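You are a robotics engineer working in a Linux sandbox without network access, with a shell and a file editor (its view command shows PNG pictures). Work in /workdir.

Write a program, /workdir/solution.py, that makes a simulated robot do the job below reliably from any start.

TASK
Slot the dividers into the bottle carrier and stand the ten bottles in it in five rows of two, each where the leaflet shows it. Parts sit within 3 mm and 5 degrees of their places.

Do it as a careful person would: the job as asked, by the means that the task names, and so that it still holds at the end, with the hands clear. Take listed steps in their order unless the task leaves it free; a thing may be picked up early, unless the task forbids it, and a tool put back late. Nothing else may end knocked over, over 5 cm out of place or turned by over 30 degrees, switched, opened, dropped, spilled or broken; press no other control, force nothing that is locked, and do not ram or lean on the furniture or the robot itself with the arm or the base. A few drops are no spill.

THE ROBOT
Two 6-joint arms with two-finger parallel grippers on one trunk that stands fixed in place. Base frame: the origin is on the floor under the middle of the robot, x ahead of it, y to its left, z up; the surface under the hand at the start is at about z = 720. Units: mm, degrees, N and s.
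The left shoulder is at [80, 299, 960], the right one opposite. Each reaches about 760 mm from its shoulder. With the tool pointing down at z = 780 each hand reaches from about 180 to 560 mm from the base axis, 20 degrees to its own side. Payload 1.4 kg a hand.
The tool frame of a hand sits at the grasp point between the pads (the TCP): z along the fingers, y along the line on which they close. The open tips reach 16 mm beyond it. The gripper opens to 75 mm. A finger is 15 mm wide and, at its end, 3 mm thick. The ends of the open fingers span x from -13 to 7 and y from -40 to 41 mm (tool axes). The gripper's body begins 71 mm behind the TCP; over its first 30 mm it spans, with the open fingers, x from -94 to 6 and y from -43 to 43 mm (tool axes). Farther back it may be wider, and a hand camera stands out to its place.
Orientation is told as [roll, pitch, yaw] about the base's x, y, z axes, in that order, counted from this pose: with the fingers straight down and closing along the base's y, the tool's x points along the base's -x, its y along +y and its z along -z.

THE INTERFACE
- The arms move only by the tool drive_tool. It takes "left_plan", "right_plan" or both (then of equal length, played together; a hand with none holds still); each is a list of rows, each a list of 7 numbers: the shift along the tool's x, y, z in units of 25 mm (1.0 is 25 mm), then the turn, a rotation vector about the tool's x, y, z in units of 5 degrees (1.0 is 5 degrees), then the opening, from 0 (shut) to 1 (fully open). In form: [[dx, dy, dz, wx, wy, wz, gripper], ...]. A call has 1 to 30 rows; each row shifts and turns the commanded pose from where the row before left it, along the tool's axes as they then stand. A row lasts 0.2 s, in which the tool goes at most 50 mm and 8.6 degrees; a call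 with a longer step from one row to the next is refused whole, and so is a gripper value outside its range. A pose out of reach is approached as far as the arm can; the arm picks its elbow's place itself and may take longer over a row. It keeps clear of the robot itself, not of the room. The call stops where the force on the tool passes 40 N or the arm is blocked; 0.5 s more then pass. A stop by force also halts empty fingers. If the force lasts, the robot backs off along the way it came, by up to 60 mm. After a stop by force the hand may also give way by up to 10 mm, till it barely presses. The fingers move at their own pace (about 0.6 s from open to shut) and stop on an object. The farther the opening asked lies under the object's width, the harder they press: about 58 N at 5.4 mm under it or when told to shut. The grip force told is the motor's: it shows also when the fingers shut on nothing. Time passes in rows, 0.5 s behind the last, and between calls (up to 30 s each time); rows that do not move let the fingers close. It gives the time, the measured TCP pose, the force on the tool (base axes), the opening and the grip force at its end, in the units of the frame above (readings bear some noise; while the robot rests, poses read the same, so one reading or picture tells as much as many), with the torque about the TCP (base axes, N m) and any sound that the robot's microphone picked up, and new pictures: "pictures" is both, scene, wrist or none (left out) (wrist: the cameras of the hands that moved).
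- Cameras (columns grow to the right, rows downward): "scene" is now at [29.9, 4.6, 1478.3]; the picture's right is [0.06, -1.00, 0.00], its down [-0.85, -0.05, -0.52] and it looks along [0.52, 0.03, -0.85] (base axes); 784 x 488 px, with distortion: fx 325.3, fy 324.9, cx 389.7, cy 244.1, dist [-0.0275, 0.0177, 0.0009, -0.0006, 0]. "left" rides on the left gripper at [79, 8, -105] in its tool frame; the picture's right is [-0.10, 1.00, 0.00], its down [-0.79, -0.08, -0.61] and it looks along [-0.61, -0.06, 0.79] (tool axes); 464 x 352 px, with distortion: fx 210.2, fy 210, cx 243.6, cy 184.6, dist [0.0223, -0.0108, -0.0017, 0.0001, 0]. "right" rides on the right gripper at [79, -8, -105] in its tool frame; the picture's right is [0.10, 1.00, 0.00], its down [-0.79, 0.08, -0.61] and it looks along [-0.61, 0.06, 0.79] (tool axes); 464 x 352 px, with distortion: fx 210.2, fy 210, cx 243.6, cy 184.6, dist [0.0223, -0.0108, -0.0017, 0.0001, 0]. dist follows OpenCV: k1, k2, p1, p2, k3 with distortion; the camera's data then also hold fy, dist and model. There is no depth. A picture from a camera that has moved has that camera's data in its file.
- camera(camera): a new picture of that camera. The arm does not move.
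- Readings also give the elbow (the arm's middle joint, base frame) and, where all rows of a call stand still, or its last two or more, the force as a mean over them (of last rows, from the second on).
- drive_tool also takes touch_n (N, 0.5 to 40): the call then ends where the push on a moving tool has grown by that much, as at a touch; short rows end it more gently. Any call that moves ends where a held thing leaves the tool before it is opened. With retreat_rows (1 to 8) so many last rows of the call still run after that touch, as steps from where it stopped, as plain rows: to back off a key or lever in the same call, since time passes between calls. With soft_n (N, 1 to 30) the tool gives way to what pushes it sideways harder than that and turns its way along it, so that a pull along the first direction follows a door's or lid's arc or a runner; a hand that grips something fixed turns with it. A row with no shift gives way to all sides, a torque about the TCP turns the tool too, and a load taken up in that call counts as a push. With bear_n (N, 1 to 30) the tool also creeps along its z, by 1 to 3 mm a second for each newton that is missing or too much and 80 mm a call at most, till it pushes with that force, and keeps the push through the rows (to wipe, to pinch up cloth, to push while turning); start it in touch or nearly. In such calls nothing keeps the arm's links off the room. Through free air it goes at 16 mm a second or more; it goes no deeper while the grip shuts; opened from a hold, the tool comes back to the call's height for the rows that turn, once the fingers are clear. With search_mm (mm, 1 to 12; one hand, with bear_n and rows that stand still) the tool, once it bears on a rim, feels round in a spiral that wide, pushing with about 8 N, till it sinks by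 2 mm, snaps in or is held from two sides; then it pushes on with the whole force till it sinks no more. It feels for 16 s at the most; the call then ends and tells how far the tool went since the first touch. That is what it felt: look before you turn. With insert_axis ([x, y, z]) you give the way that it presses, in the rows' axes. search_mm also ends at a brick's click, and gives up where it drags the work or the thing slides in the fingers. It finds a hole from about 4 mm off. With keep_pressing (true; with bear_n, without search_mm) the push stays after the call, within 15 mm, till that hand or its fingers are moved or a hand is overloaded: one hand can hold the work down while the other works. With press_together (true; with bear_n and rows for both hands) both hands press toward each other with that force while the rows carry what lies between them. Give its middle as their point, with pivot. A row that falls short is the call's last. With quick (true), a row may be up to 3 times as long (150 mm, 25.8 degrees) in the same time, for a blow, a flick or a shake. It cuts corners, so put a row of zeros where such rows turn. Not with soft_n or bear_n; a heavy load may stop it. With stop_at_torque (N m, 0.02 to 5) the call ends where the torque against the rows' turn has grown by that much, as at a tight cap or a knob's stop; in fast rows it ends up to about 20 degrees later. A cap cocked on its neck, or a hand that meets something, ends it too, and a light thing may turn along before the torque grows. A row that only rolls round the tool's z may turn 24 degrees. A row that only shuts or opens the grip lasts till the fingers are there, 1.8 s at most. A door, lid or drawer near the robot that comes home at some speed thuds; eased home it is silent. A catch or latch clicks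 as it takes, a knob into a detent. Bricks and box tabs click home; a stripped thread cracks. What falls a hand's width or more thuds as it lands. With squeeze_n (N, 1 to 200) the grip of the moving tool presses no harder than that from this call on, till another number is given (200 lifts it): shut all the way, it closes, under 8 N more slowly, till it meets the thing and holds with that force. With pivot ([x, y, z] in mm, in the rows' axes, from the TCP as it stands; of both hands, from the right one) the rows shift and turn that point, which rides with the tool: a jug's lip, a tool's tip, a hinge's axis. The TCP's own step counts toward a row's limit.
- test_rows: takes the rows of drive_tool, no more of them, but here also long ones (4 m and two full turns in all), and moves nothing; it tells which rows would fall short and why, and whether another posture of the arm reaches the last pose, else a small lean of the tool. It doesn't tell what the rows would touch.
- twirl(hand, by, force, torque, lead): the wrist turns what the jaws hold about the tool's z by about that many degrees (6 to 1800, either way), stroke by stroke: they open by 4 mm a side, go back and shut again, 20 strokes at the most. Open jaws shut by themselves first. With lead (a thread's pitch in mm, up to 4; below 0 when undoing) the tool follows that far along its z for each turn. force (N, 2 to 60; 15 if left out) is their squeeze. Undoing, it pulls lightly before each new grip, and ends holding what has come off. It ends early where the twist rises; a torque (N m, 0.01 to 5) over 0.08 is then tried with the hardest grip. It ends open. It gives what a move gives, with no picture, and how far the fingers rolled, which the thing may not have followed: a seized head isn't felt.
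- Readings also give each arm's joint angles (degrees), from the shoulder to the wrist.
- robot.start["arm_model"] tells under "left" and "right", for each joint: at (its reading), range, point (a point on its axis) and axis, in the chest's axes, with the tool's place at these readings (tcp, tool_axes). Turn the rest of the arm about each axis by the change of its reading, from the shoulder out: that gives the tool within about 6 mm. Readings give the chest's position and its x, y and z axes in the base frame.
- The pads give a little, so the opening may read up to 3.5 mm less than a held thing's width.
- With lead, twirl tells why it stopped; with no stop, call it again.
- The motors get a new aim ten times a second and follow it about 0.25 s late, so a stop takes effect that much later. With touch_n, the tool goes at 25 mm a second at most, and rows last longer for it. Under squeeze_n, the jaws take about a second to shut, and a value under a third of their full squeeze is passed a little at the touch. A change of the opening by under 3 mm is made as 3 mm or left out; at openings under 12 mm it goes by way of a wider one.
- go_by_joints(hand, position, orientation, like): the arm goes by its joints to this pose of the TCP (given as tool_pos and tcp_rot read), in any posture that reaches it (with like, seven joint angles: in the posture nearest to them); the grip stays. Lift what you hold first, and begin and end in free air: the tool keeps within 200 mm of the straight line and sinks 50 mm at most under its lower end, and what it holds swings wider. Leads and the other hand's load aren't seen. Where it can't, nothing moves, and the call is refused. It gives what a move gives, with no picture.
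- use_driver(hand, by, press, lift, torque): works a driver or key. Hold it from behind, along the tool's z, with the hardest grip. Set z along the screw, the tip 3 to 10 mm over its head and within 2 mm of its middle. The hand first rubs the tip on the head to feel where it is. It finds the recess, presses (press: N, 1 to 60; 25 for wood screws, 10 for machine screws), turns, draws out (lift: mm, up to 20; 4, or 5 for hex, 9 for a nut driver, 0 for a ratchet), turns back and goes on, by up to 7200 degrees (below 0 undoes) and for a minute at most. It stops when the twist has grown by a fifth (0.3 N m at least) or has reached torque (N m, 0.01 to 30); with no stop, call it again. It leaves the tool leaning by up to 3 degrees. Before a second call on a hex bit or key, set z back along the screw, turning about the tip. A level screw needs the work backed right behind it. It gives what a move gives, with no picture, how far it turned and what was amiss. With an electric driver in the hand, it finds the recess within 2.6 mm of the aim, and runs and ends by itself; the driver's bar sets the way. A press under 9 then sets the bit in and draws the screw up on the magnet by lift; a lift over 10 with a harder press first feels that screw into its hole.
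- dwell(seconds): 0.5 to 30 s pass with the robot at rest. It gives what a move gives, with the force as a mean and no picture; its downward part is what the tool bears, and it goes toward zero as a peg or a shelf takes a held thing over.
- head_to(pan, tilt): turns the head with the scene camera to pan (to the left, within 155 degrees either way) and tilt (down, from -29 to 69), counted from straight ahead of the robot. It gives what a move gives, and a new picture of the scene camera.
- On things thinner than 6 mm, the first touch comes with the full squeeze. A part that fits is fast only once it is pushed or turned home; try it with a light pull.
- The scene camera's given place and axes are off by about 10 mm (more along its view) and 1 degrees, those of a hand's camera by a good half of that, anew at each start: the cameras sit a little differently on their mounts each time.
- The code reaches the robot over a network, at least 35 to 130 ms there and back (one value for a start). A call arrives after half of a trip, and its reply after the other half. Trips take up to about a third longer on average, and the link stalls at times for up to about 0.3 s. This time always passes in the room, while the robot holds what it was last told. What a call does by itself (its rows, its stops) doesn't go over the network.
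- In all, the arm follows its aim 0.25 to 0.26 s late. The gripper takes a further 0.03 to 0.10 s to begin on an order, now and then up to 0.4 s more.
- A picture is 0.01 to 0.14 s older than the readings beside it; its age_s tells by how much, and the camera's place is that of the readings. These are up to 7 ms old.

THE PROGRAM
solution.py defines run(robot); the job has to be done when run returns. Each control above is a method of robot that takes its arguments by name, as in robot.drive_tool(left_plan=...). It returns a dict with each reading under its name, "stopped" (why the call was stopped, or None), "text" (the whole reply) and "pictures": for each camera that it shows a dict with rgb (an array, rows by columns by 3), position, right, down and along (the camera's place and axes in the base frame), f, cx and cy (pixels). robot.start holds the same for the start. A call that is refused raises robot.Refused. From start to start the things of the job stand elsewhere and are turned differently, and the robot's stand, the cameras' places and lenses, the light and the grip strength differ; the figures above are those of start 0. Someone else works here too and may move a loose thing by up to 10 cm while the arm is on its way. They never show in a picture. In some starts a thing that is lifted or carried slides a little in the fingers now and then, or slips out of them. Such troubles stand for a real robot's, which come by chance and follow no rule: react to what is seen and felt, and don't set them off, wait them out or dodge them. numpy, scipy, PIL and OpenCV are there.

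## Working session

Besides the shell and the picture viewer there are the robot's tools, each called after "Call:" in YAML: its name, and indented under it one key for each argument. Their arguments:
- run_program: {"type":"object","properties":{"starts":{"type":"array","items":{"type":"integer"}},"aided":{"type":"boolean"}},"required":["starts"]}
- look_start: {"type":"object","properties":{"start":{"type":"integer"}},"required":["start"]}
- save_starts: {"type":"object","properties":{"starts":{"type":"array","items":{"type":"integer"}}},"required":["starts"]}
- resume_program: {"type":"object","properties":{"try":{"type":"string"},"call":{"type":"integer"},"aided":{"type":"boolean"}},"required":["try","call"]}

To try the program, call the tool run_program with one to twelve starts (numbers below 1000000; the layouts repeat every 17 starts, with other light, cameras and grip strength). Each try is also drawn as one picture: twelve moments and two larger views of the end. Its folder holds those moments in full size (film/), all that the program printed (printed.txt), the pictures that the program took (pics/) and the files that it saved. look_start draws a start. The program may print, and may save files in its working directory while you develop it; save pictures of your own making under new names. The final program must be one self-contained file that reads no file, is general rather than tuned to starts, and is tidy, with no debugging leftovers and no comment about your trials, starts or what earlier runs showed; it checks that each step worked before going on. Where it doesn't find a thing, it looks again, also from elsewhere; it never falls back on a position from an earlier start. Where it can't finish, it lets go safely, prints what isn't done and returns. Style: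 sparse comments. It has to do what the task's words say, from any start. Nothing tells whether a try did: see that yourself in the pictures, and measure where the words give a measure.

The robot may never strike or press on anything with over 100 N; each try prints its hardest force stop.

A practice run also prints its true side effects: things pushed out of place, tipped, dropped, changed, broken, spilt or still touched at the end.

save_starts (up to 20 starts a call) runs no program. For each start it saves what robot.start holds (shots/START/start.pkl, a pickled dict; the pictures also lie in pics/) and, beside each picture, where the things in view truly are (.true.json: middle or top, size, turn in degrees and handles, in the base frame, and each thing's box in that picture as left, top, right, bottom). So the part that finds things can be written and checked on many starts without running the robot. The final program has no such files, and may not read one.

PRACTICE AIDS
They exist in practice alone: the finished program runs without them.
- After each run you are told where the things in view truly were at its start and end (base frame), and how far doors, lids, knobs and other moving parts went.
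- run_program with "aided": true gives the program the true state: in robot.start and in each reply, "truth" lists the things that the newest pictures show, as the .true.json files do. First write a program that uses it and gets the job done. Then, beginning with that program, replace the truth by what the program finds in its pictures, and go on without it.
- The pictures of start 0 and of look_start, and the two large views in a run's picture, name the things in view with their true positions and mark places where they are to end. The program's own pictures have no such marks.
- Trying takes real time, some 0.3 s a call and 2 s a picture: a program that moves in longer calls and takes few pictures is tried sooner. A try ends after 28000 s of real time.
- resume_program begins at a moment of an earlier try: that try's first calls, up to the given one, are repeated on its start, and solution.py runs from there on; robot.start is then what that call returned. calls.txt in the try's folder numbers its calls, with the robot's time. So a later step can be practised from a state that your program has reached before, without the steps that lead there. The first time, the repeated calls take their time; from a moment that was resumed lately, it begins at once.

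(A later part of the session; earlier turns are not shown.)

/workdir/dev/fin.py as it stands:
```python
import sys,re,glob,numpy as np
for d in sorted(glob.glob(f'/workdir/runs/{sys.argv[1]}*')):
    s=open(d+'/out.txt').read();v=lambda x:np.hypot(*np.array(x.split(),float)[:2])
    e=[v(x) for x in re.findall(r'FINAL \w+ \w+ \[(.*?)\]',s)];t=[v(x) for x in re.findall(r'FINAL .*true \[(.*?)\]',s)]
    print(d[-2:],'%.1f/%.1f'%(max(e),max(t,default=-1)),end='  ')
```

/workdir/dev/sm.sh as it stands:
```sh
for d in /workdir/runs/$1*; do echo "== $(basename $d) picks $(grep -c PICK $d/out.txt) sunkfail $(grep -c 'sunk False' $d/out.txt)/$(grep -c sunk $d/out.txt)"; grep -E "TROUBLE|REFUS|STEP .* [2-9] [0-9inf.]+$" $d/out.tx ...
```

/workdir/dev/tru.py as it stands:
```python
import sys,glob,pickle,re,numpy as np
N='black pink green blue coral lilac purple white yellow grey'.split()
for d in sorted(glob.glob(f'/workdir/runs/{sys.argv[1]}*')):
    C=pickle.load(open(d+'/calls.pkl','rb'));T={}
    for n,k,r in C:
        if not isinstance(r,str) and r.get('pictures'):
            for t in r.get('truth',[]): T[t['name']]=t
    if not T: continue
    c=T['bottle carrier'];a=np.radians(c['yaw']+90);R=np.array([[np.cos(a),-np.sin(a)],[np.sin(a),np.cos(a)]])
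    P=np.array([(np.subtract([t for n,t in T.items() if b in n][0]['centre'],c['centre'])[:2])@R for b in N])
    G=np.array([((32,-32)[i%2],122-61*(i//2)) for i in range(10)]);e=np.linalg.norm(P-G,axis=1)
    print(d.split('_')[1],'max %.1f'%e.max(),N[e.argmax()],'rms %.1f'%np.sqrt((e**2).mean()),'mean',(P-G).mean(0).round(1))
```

Call:
run_program:
  starts: [71,78,79,80,85,88]
  aided: true

```text
start 71: the program ran to its end; ended at 1180 s after 1083 calls; force stops 0; side effects: none; picture: runs/031_start71/film.png
truly, at the start (base frame, mm): bottle carrier middle [573.0, -6.0, 771.0], turned -94.0 degrees; divider middle [518.0, 395.0, 760.0], turned -91.0 degrees; divider middle [517.0, 345.0, 760.0], turned -91.0 degrees; divider middle [515.0, 295.0, 760.0], turned -91.0 degrees; divider middle [514.0, 245.0, 760.0], turned -91.0 degrees; small black sports bottle middle [399.0, -399.0, 801.0], turned 0.0 degrees; small pink bottle middle [393.0, 323.0, 792.0], turned 36.0 degrees; small green bottle middle [571.0, -268.0, 798.0], turned 74.0 degrees; small blue bottle middle [399.0, -309.0, 793.0], turned 111.0 degrees; coral pocket flask middle [391.0, 237.0, 800.0], turned 147.0 degrees; small lilac bottle middle [571.0, -440.0, 798.0], turned -175.0 degrees; purple pocket flask middle [485.0, -268.0, 800.0], turned -138.0 degrees; small white bottle middle [395.0, 409.0, 799.0], turned -102.0 degrees; small yellow bottle middle [485.0, -440.0, 785.0], turned -64.0 degrees; small grey bottle middle [540.0, -354.0, 787.0], turned -27.0 degrees; small bottle tray middle [485.0, -354.0, 726.0], turned -90.0 degrees
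truly, at the end (base frame, mm): bottle carrier middle [644.0, -1.0, 771.0], turned -96.0 degrees; divider middle [635.0, -93.0, 766.0], turned -96.0 degrees; divider middle [640.0, -32.0, 766.0], turned -96.0 degrees; divider middle [646.0, 30.0, 766.0], turned -95.0 degrees; divider middle [652.0, 91.0, 766.0], turned -96.0 degrees; small black sports bottle middle [687.0, 118.0, 808.0], turned 45.0 degrees; small pink bottle middle [623.0, 125.0, 798.0], turned -49.0 degrees; small green bottle middle [680.0, 57.0, 804.0], turned 174.0 degrees; small blue bottle middle [618.0, 64.0, 799.0], turned 108.0 degrees; coral pocket flask middle [675.0, -2.0, 806.0], turned 164.0 degrees; small lilac bottle middle [612.0, 3.0, 804.0], turned -116.0 degrees; purple pocket flask middle [670.0, -66.0, 806.0], turned -74.0 degrees; small white bottle middle [604.0, -58.0, 805.0], turned -120.0 degrees; small yellow bottle middle [662.0, -126.0, 791.0], turned 21.0 degrees; small grey bottle middle [600.0, -119.0, 793.0], turned 30.0 degrees; small bottle tray middle [485.0, -354.0, 726.0], turned -90.0 degrees

start 78: the program ran to its end; ended at 1335 s after 1419 calls; force stops 0; side effects: none; picture: runs/031_start78/film.png
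truly, at the start (base frame, mm): bottle carrier middle [575.0, 13.0, 771.0], turned -94.0 degrees; divider middle [540.0, 421.0, 760.0], turned -85.0 degrees; divider middle [545.0, 371.0, 760.0], turned -85.0 degrees; divider middle [550.0, 322.0, 760.0], turned -85.0 degrees; divider middle [554.0, 272.0, 760.0], turned -85.0 degrees; small black sports bottle middle [391.0, -349.0, 801.0], turned -4.0 degrees; small pink bottle middle [425.0, 335.0, 792.0], turned 42.0 degrees; small green bottle middle [572.0, -231.0, 798.0], turned 70.0 degrees; small blue bottle middle [397.0, -259.0, 793.0], turned 107.0 degrees; coral pocket flask middle [433.0, 249.0, 800.0], turned 153.0 degrees; small lilac bottle middle [559.0, -402.0, 798.0], turned -179.0 degrees; purple pocket flask middle [486.0, -225.0, 800.0], turned -142.0 degrees; small white bottle middle [417.0, 421.0, 799.0], turned -96.0 degrees; small yellow bottle middle [474.0, -396.0, 785.0], turned -68.0 degrees; small grey bottle middle [535.0, -314.0, 787.0], turned -31.0 degrees; small bottle tray middle [480.0, -310.0, 726.0], turned -94.0 degrees
truly, at the end (base frame, mm): bottle carrier middle [652.0, 17.0, 771.0], turned -95.0 degrees; divider middle [643.0, -74.0, 766.0], turned -95.0 degrees; divider middle [649.0, -13.0, 766.0], turned -95.0 degrees; divider middle [655.0, 47.0, 766.0], turned -95.0 degrees; divider middle [661.0, 108.0, 766.0], turned -95.0 degrees; small black sports bottle middle [694.0, 137.0, 808.0], turned 85.0 degrees; small pink bottle middle [631.0, 141.0, 798.0], turned 92.0 degrees; small green bottle middle [690.0, 74.0, 804.0], turned 159.0 degrees; small blue bottle middle [626.0, 80.0, 799.0], turned -168.0 degrees; coral pocket flask middle [684.0, 14.0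, 806.0], turned 68.0 degrees; small lilac bottle middle [620.0, 20.0, 804.0], turned -124.0 degrees; purple pocket flask middle [679.0, -47.0, 806.0], turned -93.0 degrees; small white bottle middle [614.0, -39.0, 805.0], turned -117.0 degrees; small yellow bottle middle [671.0, -107.0, 791.0], turned 17.0 degrees; small grey bottle middle [608.0, -102.0, 793.0], turned 14.0 degrees; small bottle tray middle [480.0, -310.0, 726.0], turned -94.0 degrees

start 79: the program ran to its end; ended at 967 s after 896 calls; force stops 0; side effects: none; picture: runs/031_start79/film.png
truly, at the start (base frame, mm): bottle carrier middle [562.0, -18.0, 771.0], turned -111.0 degrees; divider middle [521.0, 438.0, 760.0], turned -80.0 degrees; divider middle [530.0, 388.0, 760.0], turned -80.0 degrees; divider middle [539.0, 339.0, 760.0], turned -80.0 degrees; divider middle [547.0, 290.0, 760.0], turned -80.0 degrees; small black sports bottle middle [392.0, -395.0, 801.0], turned 1.0 degrees; small pink bottle middle [413.0, 342.0, 792.0], turned 47.0 degrees; small green bottle middle [562.0, -262.0, 798.0], turned 75.0 degrees; small blue bottle middle [390.0, -305.0, 793.0], turned 112.0 degrees; coral pocket flask middle [428.0, 258.0, 800.0], turned 158.0 degrees; small lilac bottle middle [564.0, -434.0, 798.0], turned -174.0 degrees; purple pocket flask middle [476.0, -263.0, 800.0], turned -137.0 degrees; small white bottle middle [398.0, 427.0, 799.0], turned -91.0 degrees; small yellow bottle middle [478.0, -435.0, 785.0], turned -63.0 degrees; small grey bottle middle [532.0, -348.0, 787.0], turned -26.0 degrees; small bottle tray middle [477.0, -349.0, 726.0], turned -89.0 degrees
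truly, at the end (base frame, mm): bottle carrier middle [622.0, -30.0, 771.0], turned -114.0 degrees; divider middle [585.0, -113.0, 766.0], turned -114.0 degrees; divider middle [609.0, -57.0, 766.0], turned -114.0 degrees; divider middle [634.0, -1.0, 766.0], turned -114.0 degrees; divider middle [658.0, 55.0, 766.0], turned -114.0 degrees; small black sports bottle middle [699.0, 69.0, 808.0], turned -4.0 degrees; small pink bottle middle [641.0, 95.0, 798.0], turned 113.0 degrees; small green bottle middle [675.0, 15.0, 804.0], turned 112.0 degrees; small blue bottle middle [617.0, 39.0, 799.0], turned 97.0 degrees; coral pocket flask middle [650.0, -41.0, 806.0], turned 114.0 degrees; small lilac bottle middle [593.0, -17.0, 804.0], turned -118.0 degrees; purple pocket flask middle [626.0, -99.0, 806.0], turned -90.0 degrees; small white bottle middle [568.0, -73.0, 805.0], turned -125.0 degrees; small yellow bottle middle [601.0, -155.0, 791.0], turned 5.0 degrees; small grey bottle middle [543.0, -129.0, 793.0], turned 20.0 degrees; small bottle tray middle [477.0, -349.0, 726.0], turned -89.0 degrees

start 80: the program ran to its end; ended at 993 s after 919 calls; force stops 0; side effects: none; picture: runs/031_start80/film.png
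truly, at the start (base frame, mm): bottle carrier middle [555.0, -12.0, 771.0], turned -92.0 degrees; divider middle [510.0, 379.0, 760.0], turned -89.0 degrees; divider middle [511.0, 329.0, 760.0], turned -89.0 degrees; divider middle [512.0, 279.0, 760.0], turned -89.0 degrees; divider middle [513.0, 229.0, 760.0], turned -89.0 degrees; small black sports bottle middle [396.0, -374.0, 801.0], turned -2.0 degrees; small pink bottle middle [388.0, 302.0, 792.0], turned 38.0 degrees; small green bottle middle [572.0, -248.0, 798.0], turned 72.0 degrees; small blue bottle middle [399.0, -284.0, 793.0], turned 109.0 degrees; coral pocket flask middle [390.0, 216.0, 800.0], turned 149.0 degrees; small lilac bottle middle [567.0, -420.0, 798.0], turned -177.0 degrees; purple pocket flask middle [486.0, -245.0, 800.0], turned -140.0 degrees; small white bottle middle [387.0, 388.0, 799.0], turned -100.0 degrees; small yellow bottle middle [481.0, -417.0, 785.0], turned -66.0 degrees; small grey bottle middle [539.0, -333.0, 787.0], turned -29.0 degrees; small bottle tray middle [484.0, -331.0, 726.0], turned -92.0 degrees
truly, at the end (base frame, mm): bottle carrier middle [621.0, -5.0, 771.0], turned -93.0 degrees; divider middle [616.0, -96.0, 766.0], turned -93.0 degrees; divider middle [619.0, -36.0, 766.0], turned -94.0 degrees; divider middle [622.0, 26.0, 766.0], turned -93.0 degrees; divider middle [626.0, 87.0, 766.0], turned -93.0 degrees; small black sports bottle middle [661.0, 114.0, 808.0], turned 76.0 degrees; small pink bottle middle [595.0, 119.0, 798.0], turned -24.0 degrees; small green bottle middle [656.0, 54.0, 804.0], turned 109.0 degrees; small blue bottle middle [594.0, 58.0, 799.0], turned 117.0 degrees; coral pocket flask middle [653.0, -7.0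, 806.0], turned 157.0 degrees; small lilac bottle middle [590.0, -3.0, 804.0], turned -129.0 degrees; purple pocket flask middle [649.0, -67.0, 806.0], turned -81.0 degrees; small white bottle middle [585.0, -66.0, 805.0], turned -94.0 degrees; small yellow bottle middle [645.0, -128.0, 791.0], turned 22.0 degrees; small grey bottle middle [582.0, -126.0, 793.0], turned 28.0 degrees; divider tray middle [476.0, 304.0, 732.0], turned -89.0 degrees

start 85: the program ran to its end; ended at 1197 s after 1119 calls; force stops 0; side effects: none; picture: runs/031_start85/film.png
truly, at the start (base frame, mm): bottle carrier middle [580.0, 10.0, 771.0], turned -75.0 degrees; divider middle [554.0, 425.0, 760.0], turned -94.0 degrees; divider middle [550.0, 375.0, 760.0], turned -94.0 degrees; divider middle [547.0, 325.0, 760.0], turned -94.0 degrees; divider middle [543.0, 275.0, 760.0], turned -94.0 degrees; small black sports bottle middle [391.0, -375.0, 801.0], turned 1.0 degrees; small pink bottle middle [426.0, 359.0, 792.0], turned 33.0 degrees; small green bottle middle [561.0, -241.0, 798.0], turned 75.0 degrees; small blue bottle middle [390.0, -285.0, 793.0], turned 112.0 degrees; coral pocket flask middle [419.0, 273.0, 800.0], turned 144.0 degrees; small lilac bottle middle [564.0, -413.0, 798.0], turned -174.0 degrees; purple pocket flask middle [475.0, -242.0, 800.0], turned -137.0 degrees; small white bottle middle [432.0, 445.0, 799.0], turned -105.0 degrees; small yellow bottle middle [478.0, -414.0, 785.0], turned -63.0 degrees; small grey bottle middle [532.0, -328.0, 787.0], turned -26.0 degrees; small bottle tray middle [477.0, -328.0, 726.0], turned -89.0 degrees
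truly, at the end (base frame, mm): bottle carrier middle [657.0, 37.0, 771.0], turned -75.0 degrees; divider middle [665.0, 7.0, 766.0], turned -75.0 degrees; divider middle [681.0, -51.0, 766.0], turned -75.0 degrees; divider middle [649.0, 66.0, 766.0], turned -75.0 degrees; divider middle [633.0, 125.0, 766.0], turned -75.0 degrees; small black sports bottle middle [656.0, 162.0, 808.0], turned 72.0 degrees; small pink bottle middle [595.0, 146.0, 798.0], turned -32.0 degrees; small green bottle middle [671.0, 103.0, 804.0], turned 161.0 degrees; small blue bottle middle [610.0, 88.0, 799.0], turned 133.0 degrees; coral pocket flask middle [687.0, 46.0, 806.0], turned 89.0 degrees; small lilac bottle middle [627.0, 28.0, 804.0], turned -128.0 degrees; purple pocket flask middle [704.0, -14.0, 806.0], turned -92.0 degrees; small white bottle middle [642.0, -31.0, 805.0], turned -136.0 degrees; small yellow bottle middle [719.0, -73.0, 791.0], turned 12.0 degrees; small grey bottle middle [657.0, -89.0, 793.0], turned 39.0 degrees; small bottle tray middle [477.0, -328.0, 726.0], turned -89.0 degrees

start 88: the program ran to its end; ended at 1113 s after 1094 calls; force stops 0; side effects: none; picture: runs/031_start88/film.png
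truly, at the start (base frame, mm): bottle carrier middle [573.0, -6.0, 771.0], turned -94.0 degrees; divider middle [518.0, 395.0, 760.0], turned -91.0 degrees; divider middle [517.0, 345.0, 760.0], turned -91.0 degrees; divider middle [515.0, 295.0, 760.0], turned -91.0 degrees; divider middle [514.0, 245.0, 760.0], turned -91.0 degrees; small black sports bottle middle [399.0, -399.0, 801.0], turned 0.0 degrees; small pink bottle middle [393.0, 323.0, 792.0], turned 36.0 degrees; small green bottle middle [571.0, -268.0, 798.0], turned 74.0 degrees; small blue bottle middle [399.0, -309.0, 793.0], turned 111.0 degrees; coral pocket flask middle [391.0, 237.0, 800.0], turned 147.0 degrees; small lilac bottle middle [571.0, -440.0, 798.0], turned -175.0 degrees; purple pocket flask middle [485.0, -268.0, 800.0], turned -138.0 degrees; small white bottle middle [395.0, 409.0, 799.0], turned -102.0 degrees; small yellow bottle middle [485.0, -440.0, 785.0], turned -64.0 degrees; small grey bottle middle [540.0, -354.0, 787.0], turned -27.0 degrees; small bottle tray middle [485.0, -354.0, 726.0], turned -90.0 degrees
truly, at the end (base frame, mm): bottle carrier middle [648.0, -2.0, 771.0], turned -96.0 degrees; divider middle [645.0, -33.0, 766.0], turned -96.0 degrees; divider middle [639.0, -93.0, 766.0], turned -95.0 degrees; divider middle [651.0, 28.0, 766.0], turned -96.0 degrees; divider middle [657.0, 89.0, 766.0], turned -95.0 degrees; small black sports bottle middle [691.0, 118.0, 808.0], turned 85.0 degrees; small pink bottle middle [628.0, 123.0, 798.0], turned -69.0 degrees; small green bottle middle [686.0, 56.0, 804.0], turned 161.0 degrees; small blue bottle middle [623.0, 61.0, 799.0], turned 116.0 degrees; coral pocket flask middle [680.0, -5.0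, 806.0], turned 168.0 degrees; small lilac bottle middle [616.0, 2.0, 804.0], turned -103.0 degrees; purple pocket flask middle [674.0, -65.0, 806.0], turned -74.0 degrees; small white bottle middle [611.0, -58.0, 805.0], turned -128.0 degrees; small yellow bottle middle [668.0, -125.0, 791.0], turned 16.0 degrees; small grey bottle middle [605.0, -120.0, 793.0], turned 32.0 degrees; small bottle tray middle [485.0, -354.0, 726.0], turned -90.0 degrees
```

```bash
cd /workdir/dev; python tru.py 031; python fin.py 031; echo; bash sm.sh 031 24 | cut -c1-900; grep -h -E "SHOVE|REGRIP" ../runs/031*/out.txt
```

```text
start71 max 2.5 coral rms 1.7 mean [-1.   0.5]
start78 max 2.3 yellow rms 1.3 mean [-0.3  0.1]
start79 max 2.5 green rms 1.4 mean [-0.8  0.1]
start80 max 2.0 black rms 1.3 mean [ 0.  -0.2]
start85 max 1.6 green rms 1.0 mean [-0.3 -0.3]
start88 max 2.6 black rms 1.4 mean [0.1 0.7]
71 1.9/2.6  78 2.3/2.0  79 1.9/2.4  80 2.0/3.0  85 1.6/1.8  88 2.3/1.6  
== 031_start71 picks 24 sunkfail 0/4
316 ! divider cannot be brought to its place|322 fourth divider 2 60.76|343 fourth divider 3 60.8|624 green 2 2.18|723 blue 2 3.29|976 white 2 2.31|1026 white 3 2.04|
== 031_start78 picks 25 sunkfail 2/7
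109 ! divider cannot be brought to its place|121 first divider 2 240.77|138 first divider 3 240.97|171 ! out of reach|177 first divider 4 240.81|205 first divider 5 239.78|357 ! out of reach|363 third divider 2 61.46|387 third divider 3 61.49|504 ! hand does not get to black|518 black 2 572.91|611 black 3 2.12|682 pink 2 2.05|826 green 2 2.22|1066 purple 2 2.61|1153 white 2 2.01|1198 ! white is caught on something|1205 white 3 inf|
== 031_start79 picks 19 sunkfail 0/4
315 ! divider cannot be brought to its place|322 fourth divider 2 61.46|348 fourth divider 3 61.35|
== 031_start80 picks 19 sunkfail 1/5
294 ! divider cannot be brought to its place|305 third divider 2 61.24|327 third divider 3 61.28|406 ! stopped in row 1 (left hand): arm was blocked|845 ! white is caught on something|850 white 2 inf|
== 031_start85 picks 24 sunkfail 0/5
107 ! divider cannot be brought to its place|119 first divider 2 217.57|147 first divider 3 217.55|368 third divider 2 60.7|518 black 2 1.89|735 blue 2 2.13|996 white 2 2.35|1084 ! yellow does not get over its cell|1093 yellow 2 inf|
== 031_start88 picks 24 sunkfail 0/5
107 ! divider cannot be brought to its place|118 first divider 2 250.19|141 first divider 3 249.81|346 third divider 2 61.03|621 green 2 3.14|669 green 3 2.45|700 green 4 2.29|794 ! stopped in row 6 (left hand): held thing left tool|807 coral 2 540.01|
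277.6 SHOVE [111.8   -6.65] 8.83 4
335.4 REGRIP [ 10.78  -0.12 -16.02] [ 0.15 -5.77  0.5 ]
 74.2 SHOVE [111.82  -6.3 ] 8.83 1
130.9 REGRIP [ 18.45  -0.07 -10.51] [ 0.15 -4.15  0.49]
197.2 REGRIP [ 1.33  0.02 -0.52] [ 0.48 -7.93  0.29]
379.0 REGRIP [-1.25 -0.15  1.37] [ 0.18 -8.57  0.4 ]
277.0 SHOVE [104.75 -39.64] 9.33 4
335.3 REGRIP [-19.55  -0.11  10.94] [ -0.01 -19.87   0.34]
257.1 SHOVE [111.99  -1.08] 9.33 3
317.8 REGRIP [ 1.77 -0.05 -1.28] [  0.98 -10.27   0.72]
 71.5 SHOVE [107.92  29.95] 8.83 1
138.5 REGRIP [19.45 -0.36 -7.47] [ 0.09 -9.72  0.35]
 72.7 SHOVE [111.82  -6.4 ] 8.83 1
128.3 REGRIP [ 1.69 -0.37  2.78] [  0.03 -21.44   0.1 ]
```

```bash
cd /workdir/dev; cat win.sh; bash win.sh 031_start80 398 412 420 "look|shot|nudge"; echo; bash win.sh 031_start78 138 172 200 "look|shot|nudge|steer|hold"; grep -h REPLY ../runs/031_start78/out.txt | cut -c1-400
```

```text
# win.sh RUN t0 t1 [width] [exclude]
awk -v a=$2 -v b=$3 '$1>=a && $1<=b' /workdir/runs/$1/out.txt | grep -v -E "${5:-follow|nudge| look }" | sed -E 's/([0-9][0-9][0-9])\.[0-9]*/\1/g; s/ +/ /g' | cut -c1-${4:-150}
399 sunk True [-0.56 0.66 41.21] 1.48
399 hold 0.74 slid [ 0.23 0.01 -0.56] [ 0.01 -0.31 -0.01] w 4.0 
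399 entered [-0.31 0.51 39.89] 1.18 true [-2.15 0.33 40.5 ] tilt 1 abs [-7.17 10.84 -0.6 ] carrier [611 5.74] -2.42
403 follow left 10 divider short [-0.12 -0.07 0.7 0.67 -0.4 0.04] way [ 1 1 1 -1 1 -1] err [ 0.04 -0.63 2.52]
403 hold out of sight
403 down [-0.41 0.52 -0.76] 0.03 true [-0.23 0.36 0.5 ] tilt 0 abs [-7.9 10.39 -1.26] carrier [612 5.28] -2.29
405 REPLY drive_tool stopped in row 1 (left hand): the arm was blocked; the commanded pose is now the measured one {'stops so far': 1, 'stopped in row 1 (left hand)': 'the arm was blocked; the commanded pose is now the measured one'}
406 REPLY go_by_joints None {'stops so far': 1}
406 TROUBLE stopped in row 1 (left hand): the arm was blocked; the commanded pose is now the measured one
407 REPLY drive_tool None {'stops so far': 1}
409 REPLY drive_tool None {'stops so far': 1}
409 follow left 6 None short [ 0. 0.44 -0.78 0.03 0. 0. ] way [ 0 -1 -1 1 0 0] err [ 1.52 -1.24 0.54]
410 REPLY drive_tool None {'stops so far': 1}
410 follow right 2 None short [ 0. -0. 0. -0. 0. 0.] way [0 0 0 0 0 0] err [ 0.14 -0.9 0.04]
410 stock None []
410 travel left room [14.54 60. ] via [610 -87.2 832] [ 370 200 1000] [ 370 200 1000] lack [(0, 0), (0, 0), (0, 0)]

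138 follow left 6 divider short [ 0. -0.02 -0.2 0.16 0. 0. ] way [ 0 -1 -1 1 0 0] err [ 1.91 -0.65 1.37]
138 find divider 0.6 [532 378 723] [0.08 0.01 2.07]
138 STEP first divider 3 240
138 observer right [ 424 -213 1050] across 0.86 seen 0.61
138 travel right room [60. 60.] via [ 369 -196 1001] [ 486 -104 1019] [ 486 -104 1019] lack [(0, 0), (0, 0), (0, 0)]
143 follow right 11 None short [ 0.2 -0.12 0.11 -0.26 -0.02 -0.09] way [ 1 1 -1 -1 -1 -1] err [ 1.44 -1.22 -1.16]
143 travel left room [30.29 25.94] via [392 110 873] [636 114 875] [636 114 875] lack [(0, 35), (0, 24), (0, 0)]
147 follow left 14 divider short [ 0.2 -3.41 -2.95 -2.79 0.09 0.31] way [-1 1 -1 1 -1 -1] err [ -6.21 0.03 -22.15]
147 SLOT 91.5
149 follow left 5 divider short [ 0.09 0.32 1.16 0.75 -0.01 -0.02] way [-1 -1 1 -1 -1 -1] err [ 0.12 -1.14 2.44]
155 locate left 0 272 0.57
158 locate left 0 286 0.53
158 locate left 1.2 291 0.64
160 locate left 0 255 0.19
160 locate left 1.2 302 0.73
162 locate left 0 265 0.36
162 locate left 1.2 251 0.75
167 sunk False [ 8.64 -0.21 55.82] 2.04
171 locate left 0 298 0.18
171 locate left 1.2 215 0.48
171 entered [-15.68 6.97 59.21] 8.85 true [ 6.11 2.53 67.48] tilt 4 abs [-24.28 6.43 -8.22] carrier [649 17.95] -5.41
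171 TROUBLE out of reach
```

```bash
cd /workdir; cat build.sh; wc -l src/*.py; cat src/z_dbg.py; cat src/i_job.py
```

```text
#!/bin/bash
cd /workdir
if [ "$1" = final ]; then cat src/[a-y]_*.py | grep -v '#dbg$' > solution.py; else cat src/*.py > solution.py; fi
python -c "import ast;ast.parse(open('/workdir/solution.py').read())" && wc -l solution.py
n=$(ls runs | tail -1 | cut -c1-3); cp solution.py dev/prog/$(printf %03d $((10#$n+1))).py
   111 src/a_geo.py
   202 src/b_models.py
   442 src/c_vision.py
   181 src/d_arm.py
   189 src/e_move.py
   203 src/f_watch.py
   155 src/g_plan.py
   251 src/h_hand.py
   207 src/i_job.py
    86 src/z_dbg.py
  2027 total


import sys, time, pickle, os
np.set_printoptions(precision=2, suppress=True, linewidth=250, legacy='1.25')
DBG = dict(t=0, n=0, shot=0, out=None, calls=[], truth={}, t0=time.time(), pic=None)
def log(*a):
    print('%5.1f' % DBG['t'], *[round(float(x), 2) if isinstance(x, (float, np.floating)) else x for x in a], file=DBG['out'], flush=True)
def shoot(job):
    DBG['shot'] += 1
    log('  shot', DBG['shot'], 'call', DBG['n'])
    if DBG['pic']: DBG['pic'](job, DBG['shot'])
def true(job, thing, parent, place):
    L = [t for k in ('scene', 'left', 'right') for t in DBG['truth'].get(k, [])]
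    c = [t for t in L if t['name'] == 'bottle carrier']
    m = [t for t in L if thing.name in t['name'] and 'tray' not in t['name'] and (thing.shape.round or c and norm(t['centre'] - thing.middle - c[0]['centre'] + job.carrier.middle) < 24)]
    if not c or not m: return None
    C = pose(turn([0, 0, c[0]['yaw'] + 90]), [*c[0]['centre'][:2], 720]) if parent else np.eye(4)
    if parent and abs(turn_of(job.carrier.pose[:3, :3])[2] - c[0]['yaw'] - 90) < .6: C[:3, :3] = job.carrier.pose[:3, :3]
    return str(apply(inv(C @ place), m[0]['centre']) - UP * thing.shape.height / 2) + ' tilt %s abs %s' % (m[0]['tilt'], thing.middle - m[0]['centre'])
def bias(job, arm):
    t = arm.held; L = [x for k in ('scene', 'left', 'right') for x in DBG['truth'].get(k, [])]
    c = [x for x in L if x['name'] == 'bottle carrier']; m = [x for x in L if t.name in x['name']]
    if not (c and m and t.shape.round and job.inside(t.pose)): return ''
    C = pose(turn([0, 0, c[0]['yaw'] + 90]), [*c[0]['centre'][:2], 720])
    e = apply(inv(job.carrier.pose), t.middle) - apply(inv(C), m[0]['centre']); y = unit((job.carrier.pose[:3, :3].T @ arm.pose[:3, 1]) * (1, 1, 0))
    return 'BIAS %s %d %.1f %.1f %.1f' % (t.name, t.at[2] - 730, e @ np.cross(y, UP), e @ y, e[2])
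class Spy:
    def __init__(s, robot):
        s.r, s.start, s.Refused = robot, robot.start, robot.Refused
        s.keep('start', {}, robot.start)
    def keep(s, name, k, r):
        c = dict(r); c['pictures'] = {}
        for n, p in r.get('pictures', {}).items():
            c['pictures'][n] = dict(p, rgb=cv2.imencode('.png', np.asarray(p['rgb']), [cv2.IMWRITE_PNG_COMPRESSION, 1])[1] if name == 'start' else None)
        DBG['calls'].append((name, k, c))
    def drop(s, k):
        n = DBG.pop('drop'); (key, rows), = k.items(); rows = [list(r) for r in rows[:n]]
        for r in rows[-2:]: r[6] = 1
        s.r.drive_tool(**{key: rows})
        return dict(s.r.drive_tool(**{key: [[0] * 7]}), stopped='EMULATED drop in row %d' % n)
    def __getattr__(s, name):
        def f(**k):
            DBG['n'] += 1
            try: r = s.drop(k) if DBG.get('drop') and name == 'drive_tool' else getattr(s.r, name)(**k)
            except s.Refused as e:
                log('REFUSED', name, e); DBG['calls'].append((name, k, str(e))); raise
            DBG['t'] = r.get('time_s', DBG['t']); s.keep(name, k, r)
            if 'time_s' in r: DBG['last'] = r
            if 'truth' in r and r.get('pictures'): DBG['truth'][list(r['pictures'])[0]] = r['truth']
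            ex = {a: b for a, b in r.items() if a not in s.start and 'mean' not in a and a != 'taken' and 'allow' not in a}
            if r.get('stopped') or ex: log('REPLY', name, r.get('stopped'), ex)
            return r
        return f
DROPS = 0
_travel = Mover.travel
def travel(self, arm, goal, opening=0):
    t = arm.held
    if t and t.shape.round and t.name not in DBG:
        rng = np.random.default_rng(int(DBG['t'] * 10)); DBG[t.name] = 1
        if rng.random() < DROPS: DBG['drop'] = int(rng.integers(5, 9))
    _travel(self, arm, goal, opening)
Mover.travel = travel
SHOVE = 1
_carry = Handler.carry
def carry(self, arm, place):
    if SHOVE and self.inside(place()):
        DBG['carries'] = DBG.get('carries', 0) + 1
        k = int(abs(self.robot.start['left_tool_pos'][0]) * 10)
        if DBG['carries'] == (1, 1, 3, 4, 5)[k % 5]:
            a = self.other(arm); C = self.carrier.pose; d = C[:2, 0] * 112
            opts = [C @ shift(-100, 0, 50) @ tool((0, 0, 0), -a.side * y, t) for y in (0, 20, 40) for t in (20, 30, 40)]
            sc = [min(5, *(a.solve(shift(*m, z) @ T)[1] for m in (d, (0, 0)) for z in (0, 60))) - 5 * T[2, 2] for T in opts]
            T = opts[np.argmax(sc)]; log('SHOVE', d, max(sc), DBG['carries'])
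            self.travel(a, shift(z=60) @ T, 0); self.glide(a, T)
            with suppress(Trouble): self.glide(a, shift(*d) @ T, 4, learn=False)
            with suppress(Trouble): self.glide(a, shift(-50, 0, 70) @ a.pose)
            self.lookout(a, 0)
    return _carry(self, arm, place)
Handler.carry = carry
_run = run
def run(robot):
    DBG['out'] = open('out.txt', 'w')
    try: _run(Spy(robot))
    finally:
        log('END real', time.time() - DBG['t0'], 'cpu', time.process_time())
        pickle.dump(DBG['calls'], open('calls.pkl', 'wb'))


# ---------------------------------------------------------------- the job

Step = namedtuple("Step", "name things place")
TRIES = 8


class Job(Handler):
    def __init__(self, robot):
        super().__init__(robot)
        self.steps = [Step(n + " divider", self.dividers, slot) for n, slot in zip(("first", "second", "third", "fourth"), SLOTS)]
        self.steps += [Step(b.name + " bottle", [b], CELLS[b.name]) for b in self.bottles]
        self.tries, self.done = Counter(), set()

    def offset(self, thing, place):
        """How far the thing is from a place in the carrier, in mm, a degree of lean counting 0.7."""
        T = inv(self.carrier.pose @ place) @ thing.pose
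        x, y, z = apply(T, thing.shape.middle) - thing.shape.middle
        return max(np.hypot(x, y), 0.75 * z, 0.7 * np.arccos(min(T[2, 2], 1)) / DEG)

    def error(self, step):
        return min((self.offset(t, step.place) for t in step.things if t.known and t.parent not in self.arms), default=np.inf)

    def missing(self, things):
        for thing in things:
            thing.sure = thing.known
        return Impasse("the %s is missing" % things[0].name)

    def take(self, thing, plan, target):
        if plan.merit < -20:
            raise Impasse("there is no grip for the %s" % thing.name)
        self.make_way(plan, thing.pose, target)
        self.pick(thing, plan)

    def set_aside(self, thing, near, least=-10):
        """Stands a bottle on a free spot. One that cannot be stood up as it lies is laid down another way round."""
        spots = self.spots(thing, near)
        plan, place = self.relay(thing, spots, self.carrier.pose @ CELLS[thing.name], least)
        if spots and not plan and not upright(thing.pose):
            plan, place = self.relay(thing, self.beds(thing, spots), spots[0], least)
        if plan:
            self.take(thing, plan, place)
            self.stand(plan.arm, lambda: place)
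        return bool(plan)

    def rescue(self, thing):
        """Sets aside a toppled or stray bottle or, where it cannot be gripped, one of its neighbours."""
        around = [b for b in self.bottles if b.known and b is not thing and norm(b.middle - thing.middle) < 140]
        around.sort(key=lambda b: norm(b.middle - thing.middle))
        for bottle, least in [(thing, 4), (thing, -8)] + [(b, -5) for b in around] + [(thing, -20)]:
            if self.set_aside(bottle, bottle.middle, least):
                return
        raise Impasse("there is no grip for the %s" % thing.name)

    def clear_grip(self, thing, target):
        """Sets aside the bottles that stand in the way of the best grip."""
        bottles = [b for b in self.bottles if b.known and not b.parent and b is not thing]
        plan = self.plan(thing, thing.pose, target, bottles)
        for bottle in bottles:
            sweep = pose(p=box((0,), (0,), (0, 30, 60))) @ thing.pose @ plan.pick
            skin = hand_skin(round(self.opening(thing.shape, thing.pose)))
            if plan.merit > -20 and self.clearance(sweep, skin, bottle.solids(), 0).min() < 16:
                self.set_aside(bottle, bottle.at)

    def fetch_divider(self, slot, place):
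        """Takes a loose divider or, where its hand cannot reach the slot, one from an earlier slot."""
        target, known = place(), [d for d in self.dividers if d.known]
        seats = {d: seat for d in known for seat in SLOTS if seat is not slot and self.offset(d, seat) < 8}
        loose = [d for d in known if d not in seats]
        if not loose:
            raise self.missing(self.dividers)
        thing = min(loose, key=lambda d: norm(d.at - target[:3, 3]))
        if self.plan(thing, thing.pose, target, self.bottles).merit < GOOD and not self.inside(thing.pose):
            earlier = [d for d in seats if seats[d][1, 3] > slot[1, 3]]
            thing = max([thing] + earlier, key=lambda d: self.plan(d, d.pose, target, self.bottles).merit)
        self.clear_grip(thing, target)
        self.take(thing, self.plan(thing, thing.pose, place()), place())

    def fetch_bottle(self, thing, place):
        if not thing.known:
            raise self.missing([thing])
        plan = self.plan(thing, thing.pose, place())
        if plan.merit < GOOD:
            self.set_aside(thing, place()[:3, 3], plan.merit + 4)
            plan = self.plan(thing, thing.pose, place())
        if plan.merit < 0:
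            self.clear_grip(thing, place())
            plan = self.plan(thing, thing.pose, place())
        self.take(thing, plan, place())

    def do(self, step):
        place = self.in_carrier(step.place)
        if not self.holder():
            if step.things is self.dividers:
                self.fetch_divider(step.place, place)
            else:
                self.fetch_bottle(step.things[0], place)
        arm = self.holder()
        if arm.held not in step.things:
            return self.put_down(arm)
        put = self.slot_in if step.things is self.dividers else self.stand
        others = [self.in_carrier(s.place) for s in self.steps if s.things is step.things and self.error(s) > 20]
        for option in [place] + others:
            if self.plan_held(arm, option()).merit > -20:
                return put(arm, option)
        return self.put_down(arm, place())

    def in_carrier(self, place):
        return lambda: self.carrier.pose @ place

    def holder(self):
        return next((arm for arm in self.arms if arm.held), None)

    def put_down(self, arm, goal=None):
        """Rests the held thing on the table, if possible where it can be taken on to its goal from."""
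        thing = arm.held
        for onward, aside in product((goal, None), (True, False)):
            spots = self.spots(thing, thing.at, aside)
            for places in [spots] * thing.shape.round + [self.beds(thing, spots)]:
                plan, place = self.relay(thing, places, onward, -20 if onward is None else -10)
                if plan and (thing.shape.round or onward is None):
                    return self.stand(arm, lambda: place)
                if plan:
                    return self.regrip(arm, lambda: place, goal)
        raise Impasse("there is no place for the %s" % thing.name)

    def draw_back(self, arm):
        """Gets a hand clear after a step has failed."""
        thing = arm.held
        if thing and arm.width < thing.shape.width / 6:
            self.detach(arm)
            thing.loosen((8, 8, 0 if thing.parent else 3, 0, 0, 0))
            thing.sure = False
        if arm.opening == 0 and not arm.held:
            self.grip(arm, arm.width + 11)
        skin = apply(arm.held.local, arm.held.shape.skin) if arm.held else hand_skin(round(arm.width))
        lifts = pose(p=box((0,), (0,), range(0, 130, 10))) @ arm.pose
        self.glide(arm, lifts[(self.clearance(lifts, skin, self.obstacles(arm)) > 12).argmax()], learn=False)

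    def attempt(self, action, *arguments):
        """Runs an action. If it fails, gets the hands clear and finds out how things stand. Gives the tries used up."""
        try:
            action(*arguments)
            return 1
        except (Trouble, self.robot.Refused) as trouble:
            log('TROUBLE', trouble) #dbg
            for arm in self.arms:
                with suppress(Trouble):
                    self.draw_back(arm)
            self.take_stock()
            return getattr(trouble, "tries", 1)

    def stray(self):
        """A bottle that has toppled or stands in a wrong cell."""
        for bottle in self.bottles:
            if bottle.known and not self.holder() and self.tries[bottle] < TRIES:
                if not upright(bottle.pose) or self.inside(bottle.pose) and self.offset(bottle, CELLS[bottle.name]) > 20:
                    return bottle
        return None

    def next_step(self):
        """The first step that is not done. One that was done once is judged less strictly."""
        for step in self.steps:
            if self.error(step) < (2.4 if step.name in self.done else min(1.7 + 0.17 * self.tries[step.name], 2.4)):
                self.done.add(step.name)
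            elif self.tries[step.name] < TRIES:
                return step
        return None

    def work(self):
        while step := self.next_step():
            bottle = self.stray()
            log('STEP', 'rescue ' + bottle.name if bottle else step.name, self.tries[bottle or step.name] + 1, self.error(step)) #dbg
            self.tries[bottle or step.name] += self.attempt(self.rescue, bottle) if bottle else self.attempt(self.do, step)
            if not self.next_step():
                self.take_stock()

    def finish(self):
        """Empties the hands, takes them clear and tells what is not done."""
        for _ in range(3):
            if arm := self.holder():
                self.attempt(self.put_down, arm, True)
        if arm := self.holder():
            self.attempt(self.sink, arm, apply(arm.held.pose, arm.held.shape.skin)[:, 2].min() - TABLE)
        if arm := self.holder():
            self.attempt(self.release, arm)
        self.spread_out(0)
        for step in self.steps:
            if self.error(step) > 3:
                print("Not done: the %s is not in its place." % step.name)
        for s in self.steps: log('FINAL', s.name, *rel(self, min(s.things, key=lambda t: self.offset(t, s.place)), s.place)[:4]) #dbg


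def rel(job, thing, place): #dbg
    T = inv(job.carrier.pose @ place) @ thing.pose #dbg
    return apply(T, thing.shape.middle) - thing.shape.middle, np.arccos(min(T[2, 2], 1)) / DEG, 'true', true(job, thing, job.carrier, place), 'carrier', job.carrier.at[:2], turn_of(job.carrier.pose[:3, :3])[2] #dbg
def run(robot):
    job = Job(robot)
    try:
        job.survey()
        if job.carrier.known:
            job.work()
    except Exception as error:
        import traceback; log('CRASH', traceback.format_exc()) #dbg
        print("The work broke off: %r" % error)
    job.finish()
```

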